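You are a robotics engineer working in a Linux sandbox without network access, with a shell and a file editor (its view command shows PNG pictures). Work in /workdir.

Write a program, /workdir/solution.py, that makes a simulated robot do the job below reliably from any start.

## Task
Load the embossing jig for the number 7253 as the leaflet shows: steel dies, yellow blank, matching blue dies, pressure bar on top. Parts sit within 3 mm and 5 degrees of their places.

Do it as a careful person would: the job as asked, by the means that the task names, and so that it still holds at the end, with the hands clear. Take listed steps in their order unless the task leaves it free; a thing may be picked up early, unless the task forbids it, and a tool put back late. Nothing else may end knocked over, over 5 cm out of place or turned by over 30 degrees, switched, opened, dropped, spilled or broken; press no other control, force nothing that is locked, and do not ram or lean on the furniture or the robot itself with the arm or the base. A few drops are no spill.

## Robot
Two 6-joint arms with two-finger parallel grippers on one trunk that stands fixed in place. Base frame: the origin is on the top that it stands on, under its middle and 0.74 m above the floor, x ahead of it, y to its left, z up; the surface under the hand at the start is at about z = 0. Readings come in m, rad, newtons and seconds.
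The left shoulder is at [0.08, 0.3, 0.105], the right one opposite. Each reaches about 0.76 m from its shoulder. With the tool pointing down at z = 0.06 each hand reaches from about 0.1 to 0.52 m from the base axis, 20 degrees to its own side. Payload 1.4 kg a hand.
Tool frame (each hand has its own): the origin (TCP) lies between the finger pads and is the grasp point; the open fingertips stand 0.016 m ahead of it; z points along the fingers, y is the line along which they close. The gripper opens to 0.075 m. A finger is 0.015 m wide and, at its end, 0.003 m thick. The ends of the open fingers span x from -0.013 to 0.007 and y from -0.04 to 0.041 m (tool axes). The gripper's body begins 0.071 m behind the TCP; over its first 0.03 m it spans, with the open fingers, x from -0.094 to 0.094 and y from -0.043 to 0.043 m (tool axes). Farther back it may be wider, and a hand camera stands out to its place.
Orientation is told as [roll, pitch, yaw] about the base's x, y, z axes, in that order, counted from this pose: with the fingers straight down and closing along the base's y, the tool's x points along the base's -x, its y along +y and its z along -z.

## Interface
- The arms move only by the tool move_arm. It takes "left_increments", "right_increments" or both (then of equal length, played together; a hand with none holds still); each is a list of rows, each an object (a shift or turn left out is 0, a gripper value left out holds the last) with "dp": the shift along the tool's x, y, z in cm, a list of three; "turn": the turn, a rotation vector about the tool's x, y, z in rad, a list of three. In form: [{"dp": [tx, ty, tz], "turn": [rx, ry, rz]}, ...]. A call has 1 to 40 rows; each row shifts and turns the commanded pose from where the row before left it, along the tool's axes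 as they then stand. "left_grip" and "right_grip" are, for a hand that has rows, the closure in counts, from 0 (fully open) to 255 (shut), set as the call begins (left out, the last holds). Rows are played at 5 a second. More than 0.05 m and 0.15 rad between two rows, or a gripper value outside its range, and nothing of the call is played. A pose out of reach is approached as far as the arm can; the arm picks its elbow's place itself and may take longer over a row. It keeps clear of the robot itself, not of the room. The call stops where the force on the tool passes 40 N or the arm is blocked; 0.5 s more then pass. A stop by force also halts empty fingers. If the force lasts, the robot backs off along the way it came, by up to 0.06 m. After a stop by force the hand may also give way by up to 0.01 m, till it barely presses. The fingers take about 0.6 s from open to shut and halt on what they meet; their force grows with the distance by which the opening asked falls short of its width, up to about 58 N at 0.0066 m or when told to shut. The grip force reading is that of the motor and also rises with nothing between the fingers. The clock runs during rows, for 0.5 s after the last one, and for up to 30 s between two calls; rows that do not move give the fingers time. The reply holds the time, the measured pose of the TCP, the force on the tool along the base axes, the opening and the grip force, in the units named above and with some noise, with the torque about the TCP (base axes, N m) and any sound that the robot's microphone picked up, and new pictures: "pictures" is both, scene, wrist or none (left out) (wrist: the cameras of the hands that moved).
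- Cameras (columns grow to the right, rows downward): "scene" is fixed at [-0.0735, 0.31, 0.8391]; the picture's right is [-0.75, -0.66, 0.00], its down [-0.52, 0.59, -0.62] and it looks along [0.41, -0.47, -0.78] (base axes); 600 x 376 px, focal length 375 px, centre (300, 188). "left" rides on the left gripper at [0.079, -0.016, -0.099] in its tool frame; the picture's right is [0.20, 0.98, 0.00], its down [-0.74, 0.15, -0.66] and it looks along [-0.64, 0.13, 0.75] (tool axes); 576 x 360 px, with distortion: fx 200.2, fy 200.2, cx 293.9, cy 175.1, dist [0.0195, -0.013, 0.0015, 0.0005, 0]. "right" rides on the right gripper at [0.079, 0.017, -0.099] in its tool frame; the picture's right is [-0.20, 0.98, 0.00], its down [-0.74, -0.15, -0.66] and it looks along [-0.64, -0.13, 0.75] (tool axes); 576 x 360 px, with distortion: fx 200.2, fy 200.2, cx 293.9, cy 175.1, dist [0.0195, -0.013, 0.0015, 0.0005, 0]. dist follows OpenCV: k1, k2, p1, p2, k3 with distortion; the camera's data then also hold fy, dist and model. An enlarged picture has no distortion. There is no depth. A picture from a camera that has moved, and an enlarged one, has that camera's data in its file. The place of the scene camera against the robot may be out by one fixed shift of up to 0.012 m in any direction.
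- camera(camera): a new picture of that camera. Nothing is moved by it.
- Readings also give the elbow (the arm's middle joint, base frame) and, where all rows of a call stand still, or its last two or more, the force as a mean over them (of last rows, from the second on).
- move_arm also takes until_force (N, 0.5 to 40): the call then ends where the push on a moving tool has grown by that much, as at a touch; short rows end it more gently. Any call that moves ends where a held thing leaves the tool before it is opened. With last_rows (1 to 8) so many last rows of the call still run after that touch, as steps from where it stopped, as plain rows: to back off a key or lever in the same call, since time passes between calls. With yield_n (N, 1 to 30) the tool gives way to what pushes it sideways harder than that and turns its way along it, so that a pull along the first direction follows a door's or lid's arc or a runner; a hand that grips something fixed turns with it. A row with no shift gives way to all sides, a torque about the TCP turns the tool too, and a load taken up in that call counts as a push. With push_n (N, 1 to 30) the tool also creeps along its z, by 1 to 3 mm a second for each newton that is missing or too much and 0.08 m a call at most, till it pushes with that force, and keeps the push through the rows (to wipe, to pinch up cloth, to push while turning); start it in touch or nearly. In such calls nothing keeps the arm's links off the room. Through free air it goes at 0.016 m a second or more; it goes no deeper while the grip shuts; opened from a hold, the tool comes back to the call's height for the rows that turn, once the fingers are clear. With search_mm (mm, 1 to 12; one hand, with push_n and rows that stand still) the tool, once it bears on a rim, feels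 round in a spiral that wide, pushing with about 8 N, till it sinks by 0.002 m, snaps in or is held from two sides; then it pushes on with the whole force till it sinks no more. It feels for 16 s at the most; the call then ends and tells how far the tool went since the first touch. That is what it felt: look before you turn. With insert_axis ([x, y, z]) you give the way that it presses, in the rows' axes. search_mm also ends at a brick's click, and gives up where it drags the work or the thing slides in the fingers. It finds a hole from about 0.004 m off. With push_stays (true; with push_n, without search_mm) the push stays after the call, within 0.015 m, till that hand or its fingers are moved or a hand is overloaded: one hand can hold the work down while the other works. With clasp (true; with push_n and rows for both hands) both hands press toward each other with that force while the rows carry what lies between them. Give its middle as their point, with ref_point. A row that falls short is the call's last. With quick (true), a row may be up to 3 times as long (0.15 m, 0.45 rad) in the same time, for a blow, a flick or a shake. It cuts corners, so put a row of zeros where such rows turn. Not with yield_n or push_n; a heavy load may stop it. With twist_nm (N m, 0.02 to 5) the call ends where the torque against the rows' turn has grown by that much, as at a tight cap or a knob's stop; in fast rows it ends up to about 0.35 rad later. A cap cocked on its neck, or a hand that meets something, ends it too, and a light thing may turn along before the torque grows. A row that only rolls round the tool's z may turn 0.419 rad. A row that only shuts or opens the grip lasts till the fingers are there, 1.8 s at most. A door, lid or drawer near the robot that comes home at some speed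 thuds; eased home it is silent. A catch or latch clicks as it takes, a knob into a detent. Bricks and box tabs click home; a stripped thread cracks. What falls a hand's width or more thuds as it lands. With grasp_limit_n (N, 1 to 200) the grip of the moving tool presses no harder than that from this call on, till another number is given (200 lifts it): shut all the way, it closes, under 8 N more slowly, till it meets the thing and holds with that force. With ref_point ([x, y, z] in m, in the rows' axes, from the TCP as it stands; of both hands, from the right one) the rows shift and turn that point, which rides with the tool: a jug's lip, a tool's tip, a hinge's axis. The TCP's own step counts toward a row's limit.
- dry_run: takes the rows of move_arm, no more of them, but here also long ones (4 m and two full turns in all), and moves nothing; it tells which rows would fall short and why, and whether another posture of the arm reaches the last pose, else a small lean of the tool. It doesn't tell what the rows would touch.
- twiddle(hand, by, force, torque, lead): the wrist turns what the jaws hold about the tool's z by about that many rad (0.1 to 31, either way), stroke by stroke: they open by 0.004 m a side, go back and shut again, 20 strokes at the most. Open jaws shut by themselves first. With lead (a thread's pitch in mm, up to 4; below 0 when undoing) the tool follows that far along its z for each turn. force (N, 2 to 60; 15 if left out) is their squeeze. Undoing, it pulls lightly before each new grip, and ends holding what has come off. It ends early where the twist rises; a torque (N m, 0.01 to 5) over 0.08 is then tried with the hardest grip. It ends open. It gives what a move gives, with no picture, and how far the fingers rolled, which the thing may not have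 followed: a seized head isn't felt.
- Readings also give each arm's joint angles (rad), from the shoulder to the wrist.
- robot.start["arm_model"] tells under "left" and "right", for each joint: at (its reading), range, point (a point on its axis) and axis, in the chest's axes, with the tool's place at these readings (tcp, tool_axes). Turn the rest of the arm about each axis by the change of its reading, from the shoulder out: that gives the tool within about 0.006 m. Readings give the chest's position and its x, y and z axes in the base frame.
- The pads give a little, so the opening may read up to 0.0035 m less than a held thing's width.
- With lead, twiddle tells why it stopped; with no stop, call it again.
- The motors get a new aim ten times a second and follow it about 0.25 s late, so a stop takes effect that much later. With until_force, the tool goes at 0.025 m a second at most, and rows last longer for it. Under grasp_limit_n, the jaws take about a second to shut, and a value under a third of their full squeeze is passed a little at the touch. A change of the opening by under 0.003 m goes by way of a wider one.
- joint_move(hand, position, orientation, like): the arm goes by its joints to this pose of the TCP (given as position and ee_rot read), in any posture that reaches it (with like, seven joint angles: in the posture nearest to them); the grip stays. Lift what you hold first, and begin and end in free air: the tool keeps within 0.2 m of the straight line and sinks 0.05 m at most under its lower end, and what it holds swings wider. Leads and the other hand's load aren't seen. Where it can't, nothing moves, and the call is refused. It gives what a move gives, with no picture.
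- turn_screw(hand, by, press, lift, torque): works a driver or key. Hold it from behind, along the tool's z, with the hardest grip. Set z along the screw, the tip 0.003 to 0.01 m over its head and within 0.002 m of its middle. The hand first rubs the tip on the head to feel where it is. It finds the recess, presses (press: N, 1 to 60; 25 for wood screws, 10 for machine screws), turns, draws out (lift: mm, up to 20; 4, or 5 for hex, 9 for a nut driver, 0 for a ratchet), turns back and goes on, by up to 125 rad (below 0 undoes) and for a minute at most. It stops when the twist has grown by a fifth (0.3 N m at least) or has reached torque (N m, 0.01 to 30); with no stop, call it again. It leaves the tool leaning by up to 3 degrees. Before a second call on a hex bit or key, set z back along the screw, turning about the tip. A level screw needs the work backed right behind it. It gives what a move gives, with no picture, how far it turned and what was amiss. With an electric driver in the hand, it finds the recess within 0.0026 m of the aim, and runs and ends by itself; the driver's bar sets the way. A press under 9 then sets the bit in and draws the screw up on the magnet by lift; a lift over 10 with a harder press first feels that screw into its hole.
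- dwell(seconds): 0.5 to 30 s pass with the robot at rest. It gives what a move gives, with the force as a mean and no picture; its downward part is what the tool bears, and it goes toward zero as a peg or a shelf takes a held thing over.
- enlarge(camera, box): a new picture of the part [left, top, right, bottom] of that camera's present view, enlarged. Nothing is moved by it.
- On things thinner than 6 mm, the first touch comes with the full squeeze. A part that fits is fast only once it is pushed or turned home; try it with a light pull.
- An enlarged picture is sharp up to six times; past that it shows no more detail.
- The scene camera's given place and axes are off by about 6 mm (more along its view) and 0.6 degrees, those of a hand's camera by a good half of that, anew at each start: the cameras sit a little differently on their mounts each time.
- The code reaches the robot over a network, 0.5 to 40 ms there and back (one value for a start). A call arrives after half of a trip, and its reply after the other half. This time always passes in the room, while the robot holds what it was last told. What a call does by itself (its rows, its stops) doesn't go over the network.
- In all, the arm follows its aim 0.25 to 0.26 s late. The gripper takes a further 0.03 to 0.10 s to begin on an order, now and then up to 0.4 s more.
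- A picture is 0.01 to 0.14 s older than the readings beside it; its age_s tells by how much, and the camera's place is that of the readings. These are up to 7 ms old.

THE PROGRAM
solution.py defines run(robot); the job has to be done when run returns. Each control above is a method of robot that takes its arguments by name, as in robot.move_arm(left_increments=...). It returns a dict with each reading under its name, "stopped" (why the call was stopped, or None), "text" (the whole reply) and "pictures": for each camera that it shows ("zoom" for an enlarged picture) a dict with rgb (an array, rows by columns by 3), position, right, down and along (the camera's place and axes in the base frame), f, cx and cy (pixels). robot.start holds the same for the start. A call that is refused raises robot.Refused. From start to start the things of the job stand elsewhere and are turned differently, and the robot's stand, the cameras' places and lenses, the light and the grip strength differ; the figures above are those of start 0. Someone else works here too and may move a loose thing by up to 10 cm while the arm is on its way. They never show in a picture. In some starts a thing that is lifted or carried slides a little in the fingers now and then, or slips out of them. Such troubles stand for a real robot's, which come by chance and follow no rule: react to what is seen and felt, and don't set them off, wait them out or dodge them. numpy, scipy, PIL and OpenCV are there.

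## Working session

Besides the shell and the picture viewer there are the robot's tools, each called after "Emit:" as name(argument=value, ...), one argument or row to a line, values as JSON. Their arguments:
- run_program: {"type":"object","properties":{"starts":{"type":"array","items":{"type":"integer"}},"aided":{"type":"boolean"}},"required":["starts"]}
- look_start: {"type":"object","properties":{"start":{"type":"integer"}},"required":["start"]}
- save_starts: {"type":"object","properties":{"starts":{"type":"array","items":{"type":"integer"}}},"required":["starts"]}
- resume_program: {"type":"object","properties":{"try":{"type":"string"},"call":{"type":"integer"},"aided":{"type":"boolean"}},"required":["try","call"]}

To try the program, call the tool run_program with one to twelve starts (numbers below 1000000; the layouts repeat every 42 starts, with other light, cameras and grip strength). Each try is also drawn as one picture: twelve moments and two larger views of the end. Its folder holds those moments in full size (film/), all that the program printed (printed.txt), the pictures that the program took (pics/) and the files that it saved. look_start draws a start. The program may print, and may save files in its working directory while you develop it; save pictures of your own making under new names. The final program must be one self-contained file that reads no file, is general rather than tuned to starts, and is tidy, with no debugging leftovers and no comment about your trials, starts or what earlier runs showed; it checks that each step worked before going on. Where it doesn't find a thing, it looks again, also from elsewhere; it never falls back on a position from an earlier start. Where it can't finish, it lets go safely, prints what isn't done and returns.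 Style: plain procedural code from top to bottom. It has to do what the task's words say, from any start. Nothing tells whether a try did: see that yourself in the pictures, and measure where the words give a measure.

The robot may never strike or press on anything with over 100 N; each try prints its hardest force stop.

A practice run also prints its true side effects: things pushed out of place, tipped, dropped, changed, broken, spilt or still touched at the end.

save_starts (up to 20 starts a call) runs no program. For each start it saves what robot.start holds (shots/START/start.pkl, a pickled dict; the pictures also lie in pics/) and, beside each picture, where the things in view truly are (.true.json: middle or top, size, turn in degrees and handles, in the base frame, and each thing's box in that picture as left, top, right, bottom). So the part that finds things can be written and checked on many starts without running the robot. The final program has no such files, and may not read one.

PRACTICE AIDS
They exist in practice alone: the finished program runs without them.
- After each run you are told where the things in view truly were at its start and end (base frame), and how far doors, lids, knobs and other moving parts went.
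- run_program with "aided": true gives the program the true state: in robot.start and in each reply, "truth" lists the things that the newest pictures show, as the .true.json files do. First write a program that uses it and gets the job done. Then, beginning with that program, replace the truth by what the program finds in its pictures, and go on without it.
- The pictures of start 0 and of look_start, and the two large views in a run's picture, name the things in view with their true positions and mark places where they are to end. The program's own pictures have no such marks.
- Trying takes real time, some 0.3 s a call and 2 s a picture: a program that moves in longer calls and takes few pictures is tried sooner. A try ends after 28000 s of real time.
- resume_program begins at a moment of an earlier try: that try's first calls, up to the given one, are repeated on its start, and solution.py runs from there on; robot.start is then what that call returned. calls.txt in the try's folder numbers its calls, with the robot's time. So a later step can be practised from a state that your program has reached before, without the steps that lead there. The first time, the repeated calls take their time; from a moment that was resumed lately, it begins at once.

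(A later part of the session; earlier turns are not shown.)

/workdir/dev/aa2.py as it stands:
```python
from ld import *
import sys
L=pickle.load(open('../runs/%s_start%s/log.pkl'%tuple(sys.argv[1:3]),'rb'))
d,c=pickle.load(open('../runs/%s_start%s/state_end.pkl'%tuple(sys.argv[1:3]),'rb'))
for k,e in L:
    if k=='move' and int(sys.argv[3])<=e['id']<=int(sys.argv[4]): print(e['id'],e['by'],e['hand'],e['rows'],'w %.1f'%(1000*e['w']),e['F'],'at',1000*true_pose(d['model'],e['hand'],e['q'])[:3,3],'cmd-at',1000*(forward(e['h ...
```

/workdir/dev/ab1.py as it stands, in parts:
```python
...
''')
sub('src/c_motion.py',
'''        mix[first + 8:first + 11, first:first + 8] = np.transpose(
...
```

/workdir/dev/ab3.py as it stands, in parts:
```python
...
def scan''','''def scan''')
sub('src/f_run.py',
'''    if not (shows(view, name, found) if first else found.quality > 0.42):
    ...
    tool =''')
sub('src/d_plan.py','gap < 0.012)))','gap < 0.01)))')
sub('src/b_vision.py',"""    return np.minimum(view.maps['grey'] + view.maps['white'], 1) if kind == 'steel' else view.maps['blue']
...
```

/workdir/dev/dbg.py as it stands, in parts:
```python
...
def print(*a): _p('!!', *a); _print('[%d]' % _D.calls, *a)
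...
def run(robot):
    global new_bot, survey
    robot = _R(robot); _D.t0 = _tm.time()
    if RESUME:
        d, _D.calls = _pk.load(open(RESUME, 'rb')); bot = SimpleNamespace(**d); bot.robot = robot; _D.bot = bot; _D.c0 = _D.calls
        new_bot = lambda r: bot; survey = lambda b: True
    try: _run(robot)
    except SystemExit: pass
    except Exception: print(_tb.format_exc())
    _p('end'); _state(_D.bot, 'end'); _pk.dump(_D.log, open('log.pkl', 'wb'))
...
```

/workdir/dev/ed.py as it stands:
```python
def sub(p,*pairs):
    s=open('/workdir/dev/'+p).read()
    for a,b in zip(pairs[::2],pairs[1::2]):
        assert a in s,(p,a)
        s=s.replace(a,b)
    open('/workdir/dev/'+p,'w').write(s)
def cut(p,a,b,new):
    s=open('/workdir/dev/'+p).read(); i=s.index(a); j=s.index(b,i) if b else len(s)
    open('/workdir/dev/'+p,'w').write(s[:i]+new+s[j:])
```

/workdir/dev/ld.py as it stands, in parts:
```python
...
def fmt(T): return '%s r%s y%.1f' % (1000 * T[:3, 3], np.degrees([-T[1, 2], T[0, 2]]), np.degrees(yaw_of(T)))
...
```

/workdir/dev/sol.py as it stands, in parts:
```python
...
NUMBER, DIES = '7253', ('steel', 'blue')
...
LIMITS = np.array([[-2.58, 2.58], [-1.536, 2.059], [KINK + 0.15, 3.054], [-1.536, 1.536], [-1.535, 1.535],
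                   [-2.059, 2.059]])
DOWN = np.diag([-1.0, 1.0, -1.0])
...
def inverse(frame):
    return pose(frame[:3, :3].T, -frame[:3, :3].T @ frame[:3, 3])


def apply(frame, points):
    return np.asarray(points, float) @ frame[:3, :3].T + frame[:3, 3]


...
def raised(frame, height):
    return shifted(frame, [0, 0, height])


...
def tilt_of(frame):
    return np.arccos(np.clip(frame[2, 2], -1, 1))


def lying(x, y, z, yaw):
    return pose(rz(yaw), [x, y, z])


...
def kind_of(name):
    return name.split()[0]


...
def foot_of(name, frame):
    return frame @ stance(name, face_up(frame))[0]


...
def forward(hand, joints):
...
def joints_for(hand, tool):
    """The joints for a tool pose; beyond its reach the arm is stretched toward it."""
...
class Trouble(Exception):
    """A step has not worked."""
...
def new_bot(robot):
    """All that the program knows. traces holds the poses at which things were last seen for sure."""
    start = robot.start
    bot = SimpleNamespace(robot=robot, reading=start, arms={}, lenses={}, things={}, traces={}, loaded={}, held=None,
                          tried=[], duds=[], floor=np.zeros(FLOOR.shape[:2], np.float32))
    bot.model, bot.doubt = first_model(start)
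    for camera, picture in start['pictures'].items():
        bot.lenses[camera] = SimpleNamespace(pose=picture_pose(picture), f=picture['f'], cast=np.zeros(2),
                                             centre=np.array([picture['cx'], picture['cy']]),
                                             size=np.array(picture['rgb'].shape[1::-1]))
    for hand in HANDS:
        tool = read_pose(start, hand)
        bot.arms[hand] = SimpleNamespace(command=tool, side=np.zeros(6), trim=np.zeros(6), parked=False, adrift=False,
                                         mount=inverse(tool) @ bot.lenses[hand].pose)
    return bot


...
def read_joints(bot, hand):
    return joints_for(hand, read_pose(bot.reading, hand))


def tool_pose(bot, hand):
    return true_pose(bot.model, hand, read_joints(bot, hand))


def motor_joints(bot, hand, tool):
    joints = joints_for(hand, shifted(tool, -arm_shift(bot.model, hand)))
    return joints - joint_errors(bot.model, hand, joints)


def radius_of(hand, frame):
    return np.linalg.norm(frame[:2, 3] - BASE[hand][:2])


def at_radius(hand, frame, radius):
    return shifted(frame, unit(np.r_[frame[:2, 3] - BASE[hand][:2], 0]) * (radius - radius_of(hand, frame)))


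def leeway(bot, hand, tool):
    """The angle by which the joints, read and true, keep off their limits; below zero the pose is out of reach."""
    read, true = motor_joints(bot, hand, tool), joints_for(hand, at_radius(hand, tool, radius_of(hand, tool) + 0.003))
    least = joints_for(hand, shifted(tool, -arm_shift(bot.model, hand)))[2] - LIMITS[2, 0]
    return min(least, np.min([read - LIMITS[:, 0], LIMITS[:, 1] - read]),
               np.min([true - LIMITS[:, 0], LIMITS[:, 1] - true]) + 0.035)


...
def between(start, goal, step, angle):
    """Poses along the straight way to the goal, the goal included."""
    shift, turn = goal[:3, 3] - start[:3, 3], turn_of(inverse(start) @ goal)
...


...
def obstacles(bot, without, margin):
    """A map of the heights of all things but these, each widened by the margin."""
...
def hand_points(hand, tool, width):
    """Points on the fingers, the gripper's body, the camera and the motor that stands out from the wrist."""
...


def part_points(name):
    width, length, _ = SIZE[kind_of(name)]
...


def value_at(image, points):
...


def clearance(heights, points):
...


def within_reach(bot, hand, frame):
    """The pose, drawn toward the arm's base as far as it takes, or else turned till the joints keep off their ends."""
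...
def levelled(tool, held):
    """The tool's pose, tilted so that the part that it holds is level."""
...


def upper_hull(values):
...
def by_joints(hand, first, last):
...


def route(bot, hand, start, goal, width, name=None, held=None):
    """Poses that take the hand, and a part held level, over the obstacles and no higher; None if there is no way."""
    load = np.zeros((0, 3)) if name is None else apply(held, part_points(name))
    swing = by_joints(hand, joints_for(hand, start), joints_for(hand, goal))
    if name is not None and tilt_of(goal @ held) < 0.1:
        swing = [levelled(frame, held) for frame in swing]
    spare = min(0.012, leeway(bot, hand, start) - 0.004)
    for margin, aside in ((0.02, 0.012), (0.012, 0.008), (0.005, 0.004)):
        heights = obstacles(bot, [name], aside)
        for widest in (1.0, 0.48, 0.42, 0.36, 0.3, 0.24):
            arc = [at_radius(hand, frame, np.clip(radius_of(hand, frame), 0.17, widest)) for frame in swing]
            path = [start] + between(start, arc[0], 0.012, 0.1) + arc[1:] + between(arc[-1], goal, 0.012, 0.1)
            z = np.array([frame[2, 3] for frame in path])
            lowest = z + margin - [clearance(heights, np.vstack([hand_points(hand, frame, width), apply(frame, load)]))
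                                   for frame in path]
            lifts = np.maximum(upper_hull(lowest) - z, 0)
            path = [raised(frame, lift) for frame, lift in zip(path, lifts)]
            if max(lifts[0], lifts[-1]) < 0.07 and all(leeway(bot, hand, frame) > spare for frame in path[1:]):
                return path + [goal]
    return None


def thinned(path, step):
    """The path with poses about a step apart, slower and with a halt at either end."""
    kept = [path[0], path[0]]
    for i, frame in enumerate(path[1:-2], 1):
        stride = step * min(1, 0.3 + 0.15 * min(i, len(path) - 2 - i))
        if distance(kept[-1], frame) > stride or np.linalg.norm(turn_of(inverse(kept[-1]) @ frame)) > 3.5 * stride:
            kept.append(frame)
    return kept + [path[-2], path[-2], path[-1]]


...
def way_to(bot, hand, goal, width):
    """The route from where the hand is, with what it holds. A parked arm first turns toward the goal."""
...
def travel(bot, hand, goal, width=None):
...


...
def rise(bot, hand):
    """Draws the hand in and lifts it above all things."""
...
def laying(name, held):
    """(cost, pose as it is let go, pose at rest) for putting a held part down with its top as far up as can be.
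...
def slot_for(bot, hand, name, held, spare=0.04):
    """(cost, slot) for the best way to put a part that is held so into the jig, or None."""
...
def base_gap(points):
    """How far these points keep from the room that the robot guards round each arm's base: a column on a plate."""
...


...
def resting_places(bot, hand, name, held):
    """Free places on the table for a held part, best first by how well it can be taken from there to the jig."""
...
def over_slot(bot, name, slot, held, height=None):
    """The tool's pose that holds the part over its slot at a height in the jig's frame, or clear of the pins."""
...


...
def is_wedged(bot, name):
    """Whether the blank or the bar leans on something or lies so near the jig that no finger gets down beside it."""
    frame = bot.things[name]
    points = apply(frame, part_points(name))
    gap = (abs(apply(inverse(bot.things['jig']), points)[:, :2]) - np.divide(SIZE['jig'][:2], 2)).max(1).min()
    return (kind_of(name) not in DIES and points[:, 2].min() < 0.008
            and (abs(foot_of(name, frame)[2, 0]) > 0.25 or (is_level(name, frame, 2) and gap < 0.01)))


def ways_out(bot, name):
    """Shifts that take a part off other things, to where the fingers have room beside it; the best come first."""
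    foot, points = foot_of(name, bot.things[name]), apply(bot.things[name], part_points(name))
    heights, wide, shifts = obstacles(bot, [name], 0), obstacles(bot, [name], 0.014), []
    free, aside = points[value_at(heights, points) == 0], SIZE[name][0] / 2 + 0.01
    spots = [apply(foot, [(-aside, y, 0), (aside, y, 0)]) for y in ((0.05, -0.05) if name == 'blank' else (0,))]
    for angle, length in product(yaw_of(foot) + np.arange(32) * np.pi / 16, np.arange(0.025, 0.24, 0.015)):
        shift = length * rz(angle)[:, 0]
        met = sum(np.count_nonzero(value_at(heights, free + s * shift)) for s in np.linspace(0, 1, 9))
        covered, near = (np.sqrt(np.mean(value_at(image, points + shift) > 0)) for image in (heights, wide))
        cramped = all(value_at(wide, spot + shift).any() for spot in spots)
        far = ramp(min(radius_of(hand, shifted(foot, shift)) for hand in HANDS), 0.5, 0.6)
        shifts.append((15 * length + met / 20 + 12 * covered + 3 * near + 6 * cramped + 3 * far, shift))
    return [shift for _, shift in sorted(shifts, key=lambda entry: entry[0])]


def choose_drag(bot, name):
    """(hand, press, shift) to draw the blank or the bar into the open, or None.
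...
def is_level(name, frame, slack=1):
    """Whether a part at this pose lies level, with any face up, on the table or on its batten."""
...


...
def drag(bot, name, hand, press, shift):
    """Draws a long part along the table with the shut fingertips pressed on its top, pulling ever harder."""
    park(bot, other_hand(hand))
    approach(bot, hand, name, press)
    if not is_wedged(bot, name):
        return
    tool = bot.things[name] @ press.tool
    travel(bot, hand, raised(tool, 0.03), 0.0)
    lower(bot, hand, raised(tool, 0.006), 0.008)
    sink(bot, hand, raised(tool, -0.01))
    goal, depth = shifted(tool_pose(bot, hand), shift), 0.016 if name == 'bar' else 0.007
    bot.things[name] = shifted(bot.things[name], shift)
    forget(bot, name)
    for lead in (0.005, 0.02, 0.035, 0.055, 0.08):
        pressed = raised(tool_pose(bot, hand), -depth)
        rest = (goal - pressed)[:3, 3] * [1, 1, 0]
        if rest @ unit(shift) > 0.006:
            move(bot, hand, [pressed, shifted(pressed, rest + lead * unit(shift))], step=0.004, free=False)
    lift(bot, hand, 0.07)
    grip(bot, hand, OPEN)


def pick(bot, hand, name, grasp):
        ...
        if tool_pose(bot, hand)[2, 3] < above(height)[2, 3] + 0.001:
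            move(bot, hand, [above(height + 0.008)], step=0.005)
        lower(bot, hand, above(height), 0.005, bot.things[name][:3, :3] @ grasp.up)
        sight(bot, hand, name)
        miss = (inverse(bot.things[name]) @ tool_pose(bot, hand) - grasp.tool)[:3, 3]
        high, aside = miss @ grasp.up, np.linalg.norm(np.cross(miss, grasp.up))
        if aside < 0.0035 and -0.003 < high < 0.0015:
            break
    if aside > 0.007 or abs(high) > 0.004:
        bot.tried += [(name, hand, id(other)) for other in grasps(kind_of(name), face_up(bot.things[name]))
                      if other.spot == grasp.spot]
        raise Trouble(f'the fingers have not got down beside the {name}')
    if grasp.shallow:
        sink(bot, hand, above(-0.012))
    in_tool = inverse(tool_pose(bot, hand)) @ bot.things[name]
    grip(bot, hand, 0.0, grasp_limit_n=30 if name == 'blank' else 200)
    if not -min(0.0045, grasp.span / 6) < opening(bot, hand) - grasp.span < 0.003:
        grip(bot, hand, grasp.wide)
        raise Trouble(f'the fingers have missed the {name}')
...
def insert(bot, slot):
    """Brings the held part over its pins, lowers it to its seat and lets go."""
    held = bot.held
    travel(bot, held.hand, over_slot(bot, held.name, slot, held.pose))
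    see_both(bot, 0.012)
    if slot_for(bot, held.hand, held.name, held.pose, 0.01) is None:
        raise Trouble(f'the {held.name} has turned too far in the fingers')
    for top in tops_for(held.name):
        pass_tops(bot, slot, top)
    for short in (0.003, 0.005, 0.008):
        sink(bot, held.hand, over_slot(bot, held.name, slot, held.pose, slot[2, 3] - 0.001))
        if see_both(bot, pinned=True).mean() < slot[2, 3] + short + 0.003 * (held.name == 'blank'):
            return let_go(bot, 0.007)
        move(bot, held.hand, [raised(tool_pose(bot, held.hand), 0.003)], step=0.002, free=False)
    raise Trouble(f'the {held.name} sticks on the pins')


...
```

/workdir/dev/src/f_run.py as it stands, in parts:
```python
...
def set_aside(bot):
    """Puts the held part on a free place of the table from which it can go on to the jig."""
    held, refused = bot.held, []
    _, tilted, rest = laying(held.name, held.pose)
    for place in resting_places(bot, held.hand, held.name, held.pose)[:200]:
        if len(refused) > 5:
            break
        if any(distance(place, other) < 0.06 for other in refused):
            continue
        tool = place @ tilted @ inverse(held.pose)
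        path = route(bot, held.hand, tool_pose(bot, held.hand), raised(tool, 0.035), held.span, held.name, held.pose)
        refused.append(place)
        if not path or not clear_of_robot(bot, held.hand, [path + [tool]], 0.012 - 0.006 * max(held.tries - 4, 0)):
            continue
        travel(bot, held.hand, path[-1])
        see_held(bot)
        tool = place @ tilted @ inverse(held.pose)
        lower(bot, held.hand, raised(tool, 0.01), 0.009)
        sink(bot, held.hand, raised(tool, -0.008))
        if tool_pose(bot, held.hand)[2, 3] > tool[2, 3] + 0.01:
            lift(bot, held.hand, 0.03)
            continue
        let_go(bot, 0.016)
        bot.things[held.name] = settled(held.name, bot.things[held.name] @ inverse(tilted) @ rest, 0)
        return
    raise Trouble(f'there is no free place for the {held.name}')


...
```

```bash
cd /workdir/dev; cat > ac1.py <<'E'
from ld import *
import sys
def bot_at(run,tag,call,name,span=0.032):
    L=pickle.load(open(f'../runs/{run}/log.pkl','rb'))
    d,c=pickle.load(open(f'../runs/{run}/state_{tag}.pkl','rb')); bot=SimpleNamespace(**d)
    e=[e for k,e in L if k=='move' and e['id']<=call][-1]; hand=e['hand']; T=forward(hand,e['q'])
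    bot.reading=dict(bot.reading); bot.reading[hand+'_position']=list(T[:3,3]); bot.reading[hand+'_ee_rot']=list(Rotation.from_matrix(T[:3,:3]@DOWN).as_euler('xyz')); bot.reading[hand+'_gripper_width']=e['w']
    bot.arms[hand].parked=False
    if name:
        f=[f for k,f in L if k=='fit' and f['by']=='see_held' and f['views'][0]<=call+1][-1]
        v=[v for k,v in L if k=='view' and v['id']==f['views'][0]][0]
        held=inverse(v['tool'])@f['pose']
        bot.held=SimpleNamespace(name=name,hand=hand,pose=held,gripped=held,span=span,tries=1)
    return bot,hand
def why(bot,hand,goal,width):
    name,held=bot.held.name,bot.held.pose; start=tool_pose(bot,hand)
    load = apply(held, part_points(name))
    swing = by_joints(hand, joints_for(hand, start), joints_for(hand, goal))
    if tilt_of(goal @ held) < 0.1: swing = [levelled(frame, held) for frame in swing]
    spare = min(0.012, leeway(bot, hand, start) - 0.004)
    for margin, aside in ((0.02, 0.012), (0.005, 0.004)):
        heights = obstacles(bot, [name], aside)
        for widest in (1.0, 0.24):
            arc = [at_radius(hand, frame, np.clip(radius_of(hand, frame), 0.17, widest)) for frame in swing]
            path = [start] + between(start, arc[0], 0.012, 0.1) + arc[1:] + between(arc[-1], goal, 0.012, 0.1)
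            z = np.array([frame[2, 3] for frame in path])
            lowest = z + margin - [clearance(heights, np.vstack([hand_points(hand, frame, width), apply(frame, load)])) for frame in path]
            lifts = np.maximum(upper_hull(lowest) - z, 0)
            path = [raised(frame, lift) for frame, lift in zip(path, lifts)]
            print(margin,widest,'spare %.3f'%spare,'\n lifts',np.round(1000*lifts).astype(int)[:30],'\n leeway',np.array([round(1000*leeway(bot,hand,f)) for f in path])[:30])
if __name__=='__main__':
    bot,hand=bot_at('050_start112','end',363,'blue 7'); T=tool_pose(bot,hand); print(fmt(T),np.degrees(read_joints(bot,hand)),np.degrees(LIMITS.T))
    P=resting_places(bot,hand,'blue 7',bot.held.pose); print(len(P),[fmt(p) for p in P[:3]])
    _,tilted,rest=laying('blue 7',bot.held.pose)
    if P: why(bot,hand,raised(P[0]@tilted@inverse(bot.held.pose),0.035),0.032)
    bot,hand=bot_at('050_start114','end',136,'steel 7'); T=tool_pose(bot,hand); print(fmt(T),np.degrees(read_joints(bot,hand)))
    s=slot_for(bot,hand,'steel 7',bot.held.pose); g=over_slot(bot,'steel 7',s[1],bot.held.pose); print(s[0],fmt(g),np.degrees(joints_for(hand,g)),'gap',base_gap(hand_points(hand,g,0.04)))
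    why(bot,hand,g,0.032)
E
python3 ac1.py
```

```text
[ 203.9 -268.4  100.2] r[ -4.6 -23.4] y172.2 [  2.9   4.1 114.4  85.5   5.8  -9.2] [[-147.8  -88.    22.4  -88.   -87.9 -118. ]
 [ 147.8  118.   175.    88.    87.9  118. ]]
361 ['[ 260. -240.    0.] r[-0.  0.] y60.0', '[ 260. -240.    0.] r[-0.  0.] y-150.0', '[ 350. -240.    0.] r[-0.  0.] y150.0']
0.02 1.0 spare 0.012 
 lifts [0 0 0 0 0 0 0 0 0 0 0 0 0 0 0 0 0 0 0 0 0 0 0 0 0 0 0 0 0] 
 leeway [ 44 -12 -76 -67 -56 -42 -24  -2  23  51  82 116 150 186 221 257 291 325 357 393 428 466 503 540 508 475 443 413 413]
0.02 0.24 spare 0.012 
 lifts [0 0 0 0 0 0 0 0 0 0 0 0 0 0 0 0 0 0 0 0 0 0 0 0 0 0 0 0 0] 
 leeway [ 44 -12 -76 -67 -56 -42 -24  -2  23  51  82 116 150 186 221 257 291 325 357 393 428 466 503 540 508 475 443 413 413]
0.005 1.0 spare 0.012 
 lifts [0 0 0 0 0 0 0 0 0 0 0 0 0 0 0 0 0 0 0 0 0 0 0 0 0 0 0 0 0] 
 leeway [ 44 -12 -76 -67 -56 -42 -24  -2  23  51  82 116 150 186 221 257 291 325 357 393 429 466 503 540 508 475 443 413 413]
0.005 0.24 spare 0.012 
 lifts [0 0 0 0 0 0 0 0 0 0 0 0 0 0 0 0 0 0 0 0 0 0 0 0 0 0 0 0 0] 
 leeway [ 44 -12 -76 -67 -56 -42 -24  -2  23  51  82 116 150 186 221 257 291 325 357 393 429 466 503 540 508 475 443 413 413]
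[ 242.3 -192.4  115.4] r[-1.3 -7.4] y174.5 [ 20.4   3.6 104.6  82.3   4.1 -26.9]
1.9370929892344924 [ 189.1 -191.    86.9] r[ -2.3 -20.8] y172.8 [ 22.9   2.7 117.9  78.3  10.3 -28.4] gap 0.06915613581988406
0.02 1.0 spare 0.012 
 lifts [0 0 0 0 0 0 0 0 4 3] 
 leeway [ 99  43 -13 -69 -31   4  36  63  73  73]
0.02 0.24 spare 0.012 
 lifts [0 0 0 0 0 0 0 0 4 3] 
 leeway [ 99  43 -13 -69 -31   4  36  63  73  73]
0.005 1.0 spare 0.012 
 lifts [0 0 0 0 0 0 0 0 0 0] 
 leeway [ 99  43 -13 -69 -31   4  36  64  90  86]
0.005 0.24 spare 0.012 
 lifts [0 0 0 0 0 0 0 0 0 0] 
 leeway [ 99  43 -13 -69 -31   4  36  64  90  86]
```

View /workdir/runs/050_start114/film.png

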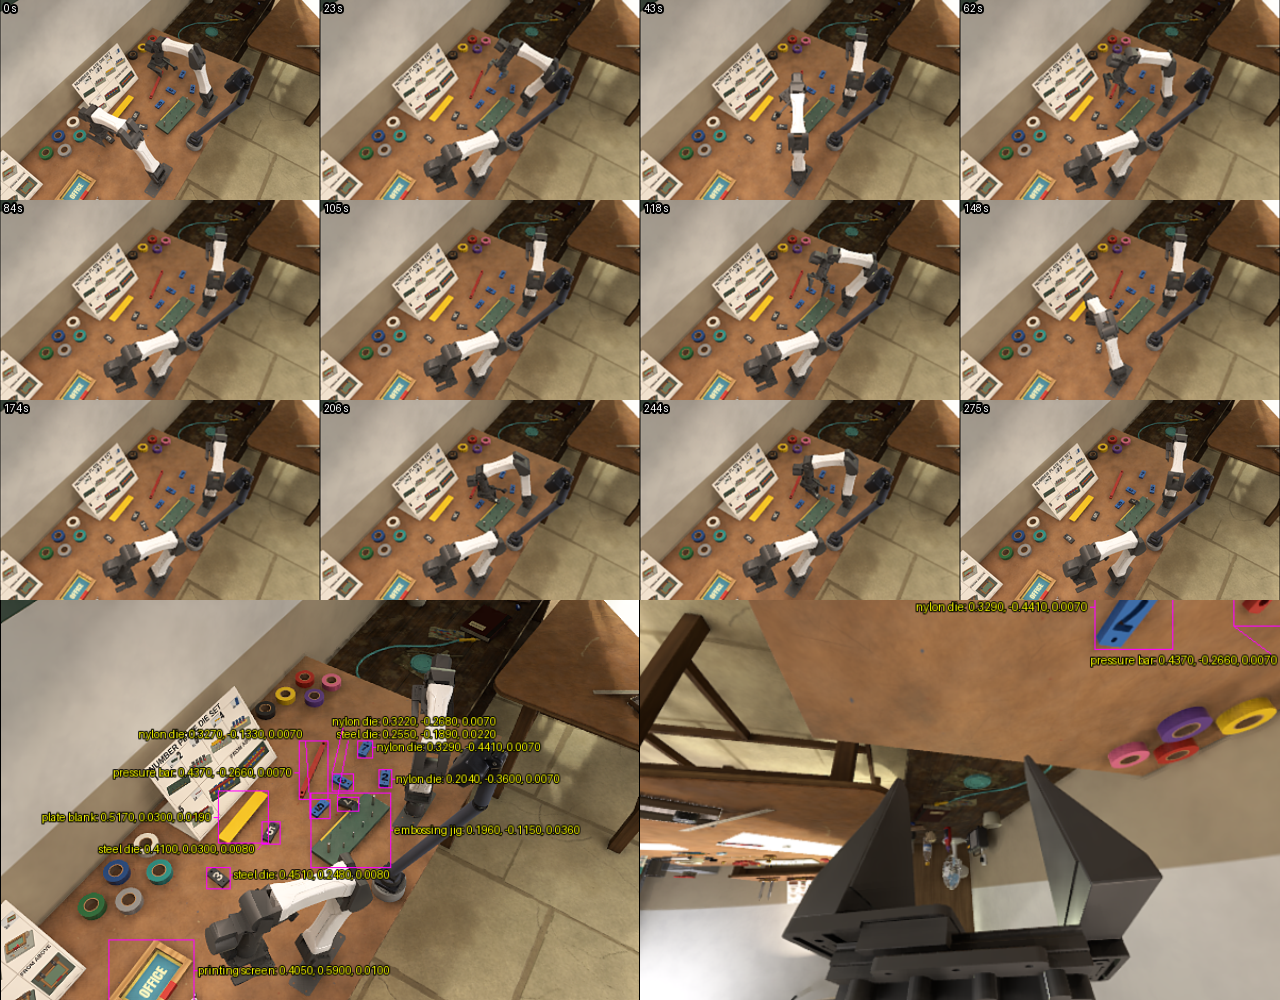

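```bash
cd /workdir/dev; cat > ac2.py <<'E'
import glob,re,numpy as np,collections
R=collections.defaultdict(list)
for p in sorted(glob.glob('../runs/04[6-9]_*/dbg.txt')+glob.glob('../runs/050_*/dbg.txt')):
    name=None; prev=''; anch=False
    for l in open(p):
        m=re.search(r'GRASP (\w+)',l)
        if m: name=m.group(1)
        if ' held [' in l: fresh=True; anch=False
        if 'anchor' in l and 'travel' in l: anch=True
        m=re.search(r'both z \[\s*([-\d.]+)\s+([-\d.]+)',l)
        if m and fresh:
            fresh=False; t=re.search(r'TRUE\[\S+ \S+ z(-?\d+)',l)
            R[name,anch].append((min(float(m.group(1)),float(m.group(2)))-(45 if name in('steel','blue') else 66),p[8:20],l[:5]))
for k,v in sorted(R.items()):
    z=np.array([a[0] for a in v]); print(k,len(z),np.round(np.percentile(z,[0,5,25,50,75,100]),1),[(round(a[0],1),)+a[1:] for a in sorted(v)[:4]])
E
python3 ac2.py; python3 aa2.py 050 114 84 112
```

```text
('bar', False) 9 [ 1.5  2.2  6.3  9.8 10.7 11.7] [(1.5, '050_start89/', '[504 '), (3.3, '048_start71/', '[633 '), (6.3, '049_start84/', '[607 '), (8.6, '048_start73/', '[600 ')]
('bar', True) 24 [-2.3 -0.9  0.2  4.5  6.  11. ] [(-2.3, '050_start85/', '[531 '), (-0.9, '050_start86/', '[627 '), (-0.6, '050_start113', '[650 '), (-0.3, '049_start104', '[654 ')]
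('blank', False) 33 [ 5.   8.6 12.1 15.3 17.8 21.3] [(5.0, '048_start71/', '[399 '), (8.2, '050_start113', '[399 '), (8.9, '049_start84/', '[333 '), (9.5, '046_start55/', '[853 ')]
('blank', True) 4 [11.  11.1 11.6 12.  12.7 14.1] [(11.0, '049_start95/', '[385 '), (11.8, '050_start112', '[289 '), (12.3, '050_start87/', '[386 '), (14.1, '049_start63/', '[554 ')]
('blue', False) 126 [11.1 12.3 16.1 17.6 18.5 23.7] [(11.1, '048_start68/', '[451 '), (11.2, '050_start87/', '[454 '), (11.5, '050_start111', '[767 '), (11.6, '048_start65/', '[540 ')]
('blue', True) 6 [13.2 13.4 14.4 16.5 16.9 17.1] [(13.2, '050_start115', '[517 '), (13.8, '049_start63/', '[717 '), (16.1, '049_start109', '[474 '), (16.9, '048_start65/', '[499 ')]
('steel', False) 112 [ 3.7  8.1 12.6 14.8 16.8 24.6] [(3.7, '050_start70/', '[106 '), (5.1, '048_start72/', '[311 '), (5.4, '048_start71/', '[280 '), (7.3, '049_start70/', '[239 ')]
('steel', True) 31 [ 2.6  3.8  8.2 10.1 12.  14.3] [(2.6, '048_start72/', '[271 '), (3.4, '048_start103', '[332 '), (4.2, '050_start113', '[259 '), (4.8, '050_start70/', '[191 ')]
84 lower left 2 w 52.0 [-0.1, -0.5, 0.9] at [323.6  71.4  49.7] cmd-at [-1.1  1.7 -7.2]
85 lower left 2 w 52.0 [0.8, -0.5, 0.3] at [322.5  73.1  44.8] cmd-at [-0.2  0.8 -7.1]
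86 lower left 2 w 52.0 [-0.6, 0.5, -0.5] at [323.3  72.3  38.9] cmd-at [-0.9  0.7 -5.6]
87 lower left 2 w 52.0 [0.6, -0.7, 0.9] at [323.9  71.4  34.9] cmd-at [-1.8  1.3 -5. ]
89 lower left 2 w 52.0 [1.3, -0.7, 1.1] at [322.2  72.3  30.4] cmd-at [-0.7 -0.1  0.2]
90 lower left 2 w 52.0 [0.4, -1.3, 0.4] at [322.1  72.3  25. ] cmd-at [-1.  -0.1 -0.9]
91 lower left 2 w 52.0 [-0.1, -0.4, 1.1] at [323.3  71.8  24.9] cmd-at [-1.1 -0.6 -4.2]
92 lower left 2 w 52.0 [0.3, 0.0, 1.3] at [321.9  72.3  20.3] cmd-at [-1.4  0.1 -5.9]
94 lower left 2 w 52.0 [-0.6, 0.8, 0.7] at [321.8  72.   17.5] cmd-at [-0.8  0.6 -5.1]
96 pick left 5 w 31.6 [0.8, 0.4, 2.6] at [322.   71.9  17.6] cmd-at [-1.   0.7 -5.2]
97 lift left 8 w 31.6 [1.3, -0.5, -3.4] at [322.8  72.8  35.8] cmd-at [ 1.8 -2.9 13.3]
100 travel left 15 w 31.6 [-2.4, 1.7, -2.7] at [318.   61.3  55.2] cmd-at [ 0.  -2.8  3.7]
102 lower left 2 w 31.6 [0.6, -1.4, -1.1] at [317.7  61.2  48. ] cmd-at [-1.9 -0.9 -1.2]
103 lower left 2 w 31.6 [0.2, 0.7, -1.6] at [318.3  61.6  38.4] cmd-at [-2.2 -1.1 -1.9]
104 lower left 2 w 31.6 [0.1, 0.0, -2.0] at [318.3  60.9  28.4] cmd-at [-2.7 -1.1 -1.6]
105 sink left 5 w 31.6 [-0.9, 0.1, -1.1] at [317.8  61.3  20.1] cmd-at [-2.5 -1.2 -1.3]
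106 sink left 5 w 31.6 [0.1, 0.3, 3.4] at [317.5  61.   18. ] cmd-at [-2.1 -0.9 -7.5]
107 sink left 5 w 31.6 [2.5, -0.7, 6.3] at [317.5  60.8  17.6] cmd-at [-1.8 -0.4 -9.2]
108 sink left 7 w 31.6 [1.3, 0.0, 7.6] at [317.4  60.9  17.3] cmd-at [ -1.4  -0.2 -14.4]
109 let_go left 2 w 31.6 [-0.1, 1.5, 1.7] at [317.4  60.9  17.8] cmd-at [-2.  -0.4 -2.6]
110 let_go left 5 w 47.4 [0.5, -1.2, 0.9] at [316.8  61.1  17.2] cmd-at [-1.4 -0.6 -2. ]
111 lift left 8 w 47.4 [-1.3, 0.5, -1.5] at [318.2  60.8  52.4] cmd-at [-0.5 -2.8  6.9]
112 travel left 16 w 47.4 [0.6, 0.9, 0.7] at [183.1 173.4 229.7] cmd-at [-2.7  1.5 -2.4]
```

```bash
cd /workdir/dev; cp -r src src_v12; cp sol.py sol_old.py; cat > ab4.py <<'E'
from ed import sub, cut
cut('src/d_plan.py','def route(','def thinned(','''def droop(name):
    """How much lower than its aim the arm may come with this part."""
    return 0.01 if name and kind_of(name) in ('steel', 'bar') else 0.0


def route(bot, hand, start, goal, width, name=None, held=None):
    """Poses that take the hand over the obstacles and no higher, or None. A part is kept level if that can be."""
    load = np.zeros((0, 3)) if name is None else apply(held, part_points(name))
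    swings = [by_joints(hand, joints_for(hand, start), joints_for(hand, goal))]
    if name is not None and tilt_of(goal @ held) < 0.1:
        swings.insert(0, [levelled(frame, held) for frame in swings[0]])
    spare = min(0.012, leeway(bot, hand, start) - 0.004)
    for margin, aside in sorted({(0.02 + droop(name), 0.012), (0.02, 0.012), (0.012, 0.008), (0.005, 0.004)})[::-1]:
        heights = obstacles(bot, [name], aside)
        for swing, widest in product(swings, (1.0, 0.48, 0.42, 0.36, 0.3, 0.24)):
            arc = [at_radius(hand, frame, np.clip(radius_of(hand, frame), 0.17, widest)) for frame in swing]
            path = [start] + between(start, arc[0], 0.012, 0.1) + arc[1:] + between(arc[-1], goal, 0.012, 0.1)
            z = np.array([frame[2, 3] for frame in path])
            lowest = z + margin - [clearance(heights, np.vstack([hand_points(hand, frame, width), apply(frame, load)]))
                                   for frame in path]
            lifts = np.maximum(upper_hull(lowest) - z, 0)
            path = [raised(frame, lift) for frame, lift in zip(path, lifts)]
            if max(lifts[0], lifts[-1]) < 0.07 and all(leeway(bot, hand, frame) > spare for frame in path[1:]):
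                return path + [goal]
    return None


''')
sub('src/f_run.py','''    travel(bot, held.hand, over_slot(bot, held.name, slot, held.pose))
''','''    hover = raised(over_slot(bot, held.name, slot, held.pose), droop(held.name))
    travel(bot, held.hand, within_reach(bot, held.hand, hover))
''')
E
python3 ab4.py; ./build.sh dbg.py opt.py
cat > ac3.py <<'E'
from ld import *
import sol_old, sys, glob, re, time
rng=np.random.default_rng(0); n=0; bad=[0,0,0,0]; t0=time.time()
def place(bot,hand,T):
    F=forward(hand,motor_joints(bot,hand,T)); bot.reading=dict(bot.reading); bot.reading[hand+'_position']=list(F[:3,3]); bot.reading[hand+'_ee_rot']=list(Rotation.from_matrix(F[:3,:3]@DOWN).as_euler('xyz'))
for run in sorted(glob.glob('../runs/'+sys.argv[1]+'_*')):
    L=pickle.load(open(run+'/log.pkl','rb')); V={v['id']:v for k,v in L if k=='view'}
    seen={}
    for k,f in L:
        if k=='fit' and f['by']=='see_held' and f['quality']>0.5: seen.setdefault(f['name'],[]).append(f)
    for name,fs in seen.items():
        d,c=pickle.load(open(run+'/state_%s.pkl'%name.replace(' ',''),'rb')); bot=SimpleNamespace(**d)
        if 'jig' not in bot.things: continue
        for f in (fs[0],fs[-1]):
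            v=V[f['views'][0]]; hand=v['camera']; held=inverse(v['tool'])@f['pose']; T=v['tool']
            if T[2,3]<0.1: T=within_reach(bot,hand,raised(T,min(0.12-T[2,3],0.06)))
            s=slot_for(bot,hand,name,held); goals=[]
            if s: goals.append(within_reach(bot,hand,raised(over_slot(bot,name,s[1],held),droop(name))))
            q=joints_for(hand,T); G=levelled(at_radius(hand,T,0.36),held); G=raised(G,0.06-G[2,3])
            if leeway(bot,hand,G)>0.06: goals.append(G)
            if not goals: continue
            n+=1; o=[sol_old.route(bot,hand,T,g,0.032,name,held) is None for g in goals]; w=[route(bot,hand,T,g,0.032,name,held) is None for g in goals]
            bad=np.add(bad,[any(o),all(o),any(w),all(w)])
            if any(w): print(run[8:],name,hand,v['id'],w,fmt(T),'r %.3f lee %.3f'%(radius_of(hand,T),leeway(bot,hand,T)))
print(n,bad,time.time()-t0)
E
python3 ac3.py 050 > r1.txt & python3 ac3.py 049 > r2.txt; wait; cat r1.txt r2.txt
```

```text
050_start87 blue 5 left 577 [False, True] [ 145.2 -135.4  100.9] r[6.6 6.8] y133.4 r 0.444 lee 0.177
209 [2 1 1 0] 8.798391103744507
049_start63 blue 7 left 624 [False, True] [ 78.2  47.1 108.7] r[ -0.3 -11.6] y145.9 r 0.254 lee 0.251
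234 [1 0 1 0] 10.394933938980103
```

```bash
cd /workdir/dev; python3 - <<'E'
from ed import sub
sub('src/f_run.py','''        return
    raise Trouble(f'there is no free place''','''        return
    if held.tries > 5:
        rise(bot, held.hand)
    raise Trouble(f'there is no free place''')
E
./build.sh dbg.py opt.py; python3 - <<'E'
from ac1 import *
for run,call,name in (('050_start112',363,'blue 7'),('050_start114',136,'steel 7')):
    bot,hand=bot_at(run,'end',call,name); T=tool_pose(bot,hand)
    P=resting_places(bot,hand,name,bot.held.pose); _,tilted,rest=laying(name,bot.held.pose)
    print([route(bot,hand,T,raised(p@tilted@inverse(bot.held.pose),0.035),0.032,name,bot.held.pose) is not None for p in P[:12]])
    s=slot_for(bot,hand,name,bot.held.pose)
    if s: print('slot',way_to(bot,hand,within_reach(bot,hand,raised(over_slot(bot,name,s[1],bot.held.pose),droop(name))),None) is not None)
E
awk '/LOAD blank/,/SEATED blank/' ../runs/050_start111/dbg.txt | grep -v "anchor\|MOVE" | cut -c1-175
```

```text
[True, True, True, True, True, True, True, True, True, True, True, True]
[True, True, True, True, True, True, True, True, True, True, True, True]
slot True
[334  615] === LOAD blank call 334
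[335  616] GRASP blank left cost 0.4 span 45 z-axis [ -0.  -17.4 -98.5] at [536.6 127.4  18. ] r[0. 0.] y129.0
[337  620]  sight [537.5 128.1  19. ] r[0. 0.] y129.6 TRUE[537 128 z18 y-140 t0] tool [ 3.4 88.2 81.1] q1.00
[339  623]  sight [538.9 131.2  18.7] r[0. 0.] y129.8 TRUE[537 128 z18 y-140 t0] tool [-2.5 58.4 45.8] q1.00
[344  627]  sight [538.9 130.9  18.9] r[0. 0.] y129.9 TRUE[537 128 z18 y-140 t0] tool [ 1.  53.4 24.1] q1.00
[348  631]  sight [538.3 130.1  19.1] r[0. 0.] y129.7 TRUE[537 128 z18 y-140 t0] tool [ 1.4 52.6  4.2] q1.00
[353  635]  sight [537.9 129.5  18.4] r[0. 0.] y129.6 TRUE[537 128 z18 y-140 t0] tool [-0.6 51.9  9.8] q1.00
[355  637]  sight [537.7 129.   18.4] r[0. 0.] y129.6 TRUE[537 128 z18 y-140 t0] tool [-0.5 51.9  9.9] q1.00
[358  644]  held [-50.5  -0.4  17.5] n [-17.  -0. -98.] True w44.0
[359  646] !! The left arm was stopped: stopped in row 11 (left hand): the held thing left the tool; the commanded pose is now the measured one.
[360  647] !! The blank has slipped out of the fingers.
[363  654]  NEAR left blank [516.5 160.2  -0.4] r[ 0.2 -0.2] y130.6 tilt 0 TRUE[516 158 z0 y-139 t0] q0.71
[363  654] DRAG blank left [-0.   3.7 16.4] shift [41.7 35.8  0. ] at [516.5 160.2  -0.4] r[ 0.2 -0.2] y130.6
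[366  659]  sight [516.8 158.7   1. ] r[0. 0.] y130.5 TRUE[516 158 z0 y-139 t0] tool [ 1.7 86.5 86.2] q1.00
[384  691]  NEAR left blank [554.6 186.8  -0. ] r[ 0. -0.] y130.2 tilt 0 TRUE[553 182 z0 y-140 t0] q0.91
[385  692] GRASP blank left cost 0.4 span 45 z-axis [ -0.  -17.4 -98.5] at [554.6 186.8  -0. ] r[ 0. -0.] y130.2
[387  697]  sight [553.  183.3  -0.2] r[ 0. -0.] y129.5 TRUE[553 182 z0 y-140 t0] tool [ 1.  79.4 87. ] q1.00
[389  700]  sight [553.6 185.9   0.4] r[ 0. -0.] y129.8 TRUE[553 182 z0 y-140 t0] tool [-0.7 58.3 43.8] q1.00
[392  702]  sight [553.5 186.    0.7] r[ 0. -0.] y129.8 TRUE[553 182 z0 y-140 t0] tool [ 0.  54.1 31.4] q0.99
[397  708]  sight [553.7 185.9  -1.1] r[ 0. -0.] y130.0 TRUE[553 182 z0 y-140 t0] tool [-0.1 53.9 29.9] q1.00
[403  713]  sight [552.9 184.4  -1.8] r[ 0. -0.] y129.7 TRUE[553 182 z0 y-140 t0] tool [-0.9 53.5 29.7] q1.00
[409  718]  sight [552.9 183.7  -2. ] r[ 0. -0.] y129.7 TRUE[553 182 z0 y-140 t0] tool [-1.3 53.3 29.5] q1.00
[409  718] !! The fingers have not got down beside the blank.
[411  721] DRAG blank left [ 0.   6.7 14.3] shift [32.7 61.9  0. ] at [552.9 183.7  -2. ] r[ 0. -0.] y129.7
[413  724]  sight [552.3 181.6   1.2] r[ 0. -0.] y129.8 TRUE[553 182 z0 y-140 t0] tool [  2.5 116.8  75.1] q0.99
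[430  757]  NEAR left blank [588.7 233.2   0. ] r[ 0. -0.] y129.8 tilt 0 TRUE[588 228 z0 y-140 t0] q0.95
[431  757] GRASP blank left cost 7.4 span 45 z-axis [ -0.  -17.4 -98.5] at [588.7 233.2   0. ] r[ 0. -0.] y129.8
[433  762]  sight [587.6 229.2   0.1] r[ 0. -0.] y129.5 TRUE[588 228 z0 y-140 t0] tool [ 6.5 84.9 85.3] q1.00
[436  766]  sight [588.  232.   -0.2] r[ 0. -0.] y129.7 TRUE[588 228 z0 y-140 t0] tool [ 2.5 59.1 54.8] q1.00
[440  769]  sight [588.2 232.    0.1] r[ 0. -0.] y129.7 TRUE[588 228 z0 y-140 t0] tool [ 0.9 54.1 32.7] q1.00
[444  772]  sight [588.3 231.7   0.3] r[ 0. -0.] y129.7 TRUE[588 228 z0 y-140 t0] tool [ 0.5 53.8 13.3] q1.00
[447  776] !! The left arm was stopped: stopped in row 3 (left hand): the held thing left the tool; the commanded pose is now the measured one.
[450  779] GRASP blank left cost 8.5 span 45 z-axis [ -0.  -34.2 -94. ] at [588.3 231.7   0.3] r[ 0. -0.] y129.7
[452  782]  sight [597.1 220.4   0.9] r[ 0. -0.] y133.1 TRUE[597 219 z0 y-137 t0] tool [22.8 97.4 77.8] q1.00
[454  785]  sight [597.3 223.6  -0.4] r[ 0. -0.] y133.3 TRUE[597 219 z0 y-137 t0] tool [-3.5 57.2 56. ] q1.00
[459  789]  sight [597.4 222.7  -0.3] r[ 0. -0.] y133.3 TRUE[597 219 z0 y-137 t0] tool [-0.1 53.2 35. ] q1.00
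[465  794]  sight [597.  221.6  -2.4] r[ 0. -0.] y133.1 TRUE[597 219 z0 y-137 t0] tool [-0.4 53.  30.5] q1.00
[471  800]  sight [596.6 220.5  -2.9] r[ 0. -0.] y133.1 TRUE[597 219 z0 y-137 t0] tool [-1.2 52.7 30.5] q1.00
[477  805]  sight [596.6 220.1  -2.8] r[ 0. -0.] y133.1 TRUE[597 219 z0 y-137 t0] tool [-1.6 52.7 30.4] q1.00
[477  805] !! The fingers have not got down beside the blank.
[480  808] GRASP blank left cost 1.5 span 45 z-axis [ -0.  -34.2 -94. ] at [596.6 220.1  -2.8] r[ 0. -0.] y133.1
[482  811]  sight [597.1 220.    0.7] r[ 0. -0.] y133.0 TRUE[597 219 z0 y-137 t0] tool [  2.2 100.4  75. ] q1.00
[484  814]  sight [597.3 223.2  -0.5] r[ 0. -0.] y133.3 TRUE[597 219 z0 y-137 t0] tool [ 0.6 58.2 56. ] q1.00
[489  818]  sight [597.5 223.    0. ] r[ 0. -0.] y133.3 TRUE[597 219 z0 y-137 t0] tool [-0.2 54.  31.6] q1.00
[494  823]  sight [595.8 220.6  -2.4] r[ 0. -0.] y133.2 TRUE[597 219 z0 y-137 t0] tool [-0.7 52.5 30.4] q0.98
[500  828]  sight [596.7 220.2  -2.7] r[ 0. -0.] y133.0 TRUE[597 219 z0 y-137 t0] tool [-1.4 53.5 30.1] q1.00
[506  835]  sight [596.5 220.2  -3.1] r[ 0. -0.] y133.0 TRUE[597 219 z0 y-137 t0] tool [-1.9 53.2 30.3] q1.00
[506  835] !! The fingers have not got down beside the blank.
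[509  838] GRASP blank left cost 2.8 span 45 z-axis [ -0.  -46.9 -88.3] at [596.5 220.2  -3.1] r[ 0. -0.] y133.0
[512  841]  sight [596.9 219.6   0.7] r[ 0. -0.] y133.1 TRUE[597 219 z0 y-137 t0] tool [  2.8 108.9  75.7] q1.00
[514  844]  sight [596.9 222.7  -0.7] r[ 0. -0.] y133.3 TRUE[597 219 z0 y-137 t0] tool [-2.4 59.9 52.1] q1.00
[520  849]  sight [597.2 222.3  -0.8] r[ 0. -0.] y133.2 TRUE[597 219 z0 y-137 t0] tool [ 0.4 55.6 31.7] q1.00
[525  853]  sight [596.8 222.8  -3.3] r[ 0. -0.] y133.4 TRUE[597 219 z0 y-137 t0] tool [-6.3 51.  30. ] q1.00
[531  859]  sight [596.6 222.9  -3.6] r[ 0. -0.] y133.3 TRUE[597 219 z0 y-137 t0] tool [-4.9 51.9 30.2] q1.00
[537  864]  sight [596.5 221.6  -3.3] r[ 0. -0.] y133.2 TRUE[597 219 z0 y-137 t0] tool [-4.3 52.3 30.1] q1.00
[537  864] !! The fingers have not got down beside the blank.
[540  867] GRASP blank left cost 1.5 span 45 z-axis [ -0.  -34.2 -94. ] at [596.5 221.6  -3.3] r[ 0. -0.] y133.2
[542  869]  sight [596.8 219.6  -0.6] r[ 0. -0.] y133.0 TRUE[597 219 z0 y-137 t0] tool [ 1.5 95.  82.4] q1.00
[544  871]  sight [596.5 222.    0.1] r[ 0. -0.] y133.2 TRUE[597 219 z0 y-137 t0] tool [ 0.5 58.1 40.8] q0.98
[546  873]  sight [597.7 223.2  -0. ] r[ 0. -0.] y133.2 TRUE[597 219 z0 y-137 t0] tool [ 0.1 58.8 31.3] q1.00
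[551  876]  sight [597.3 223.3  -0.2] r[ 0. -0.] y133.3 TRUE[597 219 z0 y-137 t0] tool [ 1.3 55.4 14.3] q1.00
[556  884]  held [-46.3  -0.5  33. ] n [-36.  -0. -93.] True w44.0
[557  890] !! The left arm was stopped: stopped in row 23 (left hand): the held thing left the tool; the commanded pose is now the measured one.
[558  891] !! The blank has slipped out of the fingers.
[561  898]  NEAR left blank [417.7 317.3   0.8] r[0.1 0. ] y40.9 tilt 0 TRUE[416 313 z0 y131 t0] q0.97
[563  899] GRASP blank left cost 7.0 span 45 z-axis [   0.    0. -100.] at [417.7 317.3   0.8] r[0.1 0. ] y40.9
[565  901]  sight [415.3 317.9   0.6] r[0. 0.] y40.9 TRUE[416 313 z0 y131 t0] tool [-0.5 66.7 87. ] q1.00
[567  904]  sight [416.  315.6   0. ] r[0. 0.] y40.7 TRUE[416 313 z0 y131 t0] tool [-0.4 57.3 50.3] q1.00
[572  908]  sight [416.3 315.6  -0.2] r[0. 0.] y40.6 TRUE[416 313 z0 y131 t0] tool [ 0.3 51.4 33.8] q1.00
[577  911]  sight [416.3 316.4   0.2] r[0. 0.] y40.7 TRUE[416 313 z0 y131 t0] tool [ 0.3 51.6 16.2] q1.00
[583  919]  held [-51.7   0.   12.1] n [  -0.    0. -100.] True w44.0
[586  925]  both z [86.2 84.4] rel [ 1.1  2.6 53.5] r[0.7 0.6] y0.2 q 0.93 1.00 Fz 1 in [-51.7   0.1  12.3] TRUE[354 249 z88 y128 t1]
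[593  932]  both z [71.9 73.1] rel [-0.1 -0.5 40.9] r[-0.4  1. ] y0.1 q 0.97 0.99 Fz 1 in [-51.7   0.   12.2] TRUE[355 245 z75 y127 t1]
[597  938]  both z [59.4 59.9] rel [-0.4 -0.4 27.7] r[-0.2  0.2] y0.1 q 0.98 0.99 Fz 0 in [-51.7   0.   12.2] TRUE[354 246 z62 y127 t0]
[602  942]  both z [52.8 52.8] rel [-0.5 -0.6 20.9] r[ 0.  -0.3] y-0.1 q 0.90 0.97 Fz 0 in [-51.7  -0.   12.3] TRUE[354 246 z56 y127 t0]
[608  949]  both z [36.7 38.8] rel [-0.4 -0.5  6.1] r[-0.7 -1. ] y-0.1 q 0.94 0.98 Fz 0 in [-51.7  -0.   11.6] TRUE[355 246 z40 y127 t1]
[611  953]  both z [32.9 33.1] rel [ 0.8 -0.4  1.3] r[-0.1 -0.7] y-0.0 q 0.92 0.99 Fz 2 in [-51.7  -0.1  11.6] TRUE[355 247 z37 y127 t0]
[616  960] SEATED blank [ 0.9 -0.3  1.4] r[ 0.2 -1.1] y0.1 q1.00 jig [354.9 250.    5. ] r[0.3 0.2] y-52.9 TRUE[354 247 z0 y-53 t0]
```

```bash
cd /workdir/dev; python3 - <<'E'
from ed import sub
sub('src/c_motion.py','tried=[], duds=[],','tried=[], baulked=[], duds=[],')
sub('src/f_run.py','''    if aside > 0.007 or abs(high) > 0.004:
''','''    if aside > 0.007 or abs(high) > 0.004:
        bot.baulked.append(name)
''','''        return
    tool = bot.things[name] @ press.tool
''','''        return
    tool, bot.baulked = bot.things[name] @ press.tool, []
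''')
sub('src/d_plan.py','''    """Whether the blank or the bar leans on something or lies so near the jig that no finger gets down beside it."""
''','''    """Whether the blank or the bar leans on something or lies where no finger gets down beside it."""
''','''    return (kind_of(name) not in DIES and points[:, 2].min() < 0.008
            and (abs(foot_of(name, frame)[2, 0]) > 0.25 or (is_level(name, frame, 2) and gap < 0.01)))
''','''    hemmed_in = (is_level(name, frame, 2) and gap < 0.01) or bot.baulked.count(name) > 1
    leaning = abs(foot_of(name, frame)[2, 0]) > 0.25
    return kind_of(name) not in DIES and points[:, 2].min() < 0.008 and (leaning or hemmed_in)
''','cramped = all(value_at(wide, spot + shift).any() for spot in spots)','cramped = np.mean([value_at(wide, spot + shift).any() for spot in spots])')
sub('dbg.py',"bot = SimpleNamespace(**d); bot.robot","bot = SimpleNamespace(**{'baulked': [], **d}); bot.robot")
E
./build.sh dbg.py opt.py; python3 lint.py; awk 'length>120' sol.py; python3 - <<'E'
from ld import *
d,c=pickle.load(open('../runs/050_start111/state_end.pkl','rb')); bot=SimpleNamespace(**d); bot.baulked=['blank']*2
bot.loaded={k:v for k,v in bot.loaded.items() if k.startswith('steel')}
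d2,c=pickle.load(open('../runs/050_start111/state_blank.pkl','rb')); bot.things=d2['things']
for p in ((0.5165,0.1602,130.6),(0.5529,0.1837,129.7),(0.5966,0.2201,133.1)):
    bot.things['blank']=lying(p[0],p[1],0,np.radians(p[2])); r=choose_drag(bot,'blank'); print(is_wedged(bot,'blank'),r and (r[0],1000*r[2]))
E
```

```text
unused global run
True ('left', array([ 80.3, 102.2,   0. ]))
True ('left', array([24.2, 81.5,  0. ]))
True ('left', array([-44.9,  72.2,   0. ]))
```

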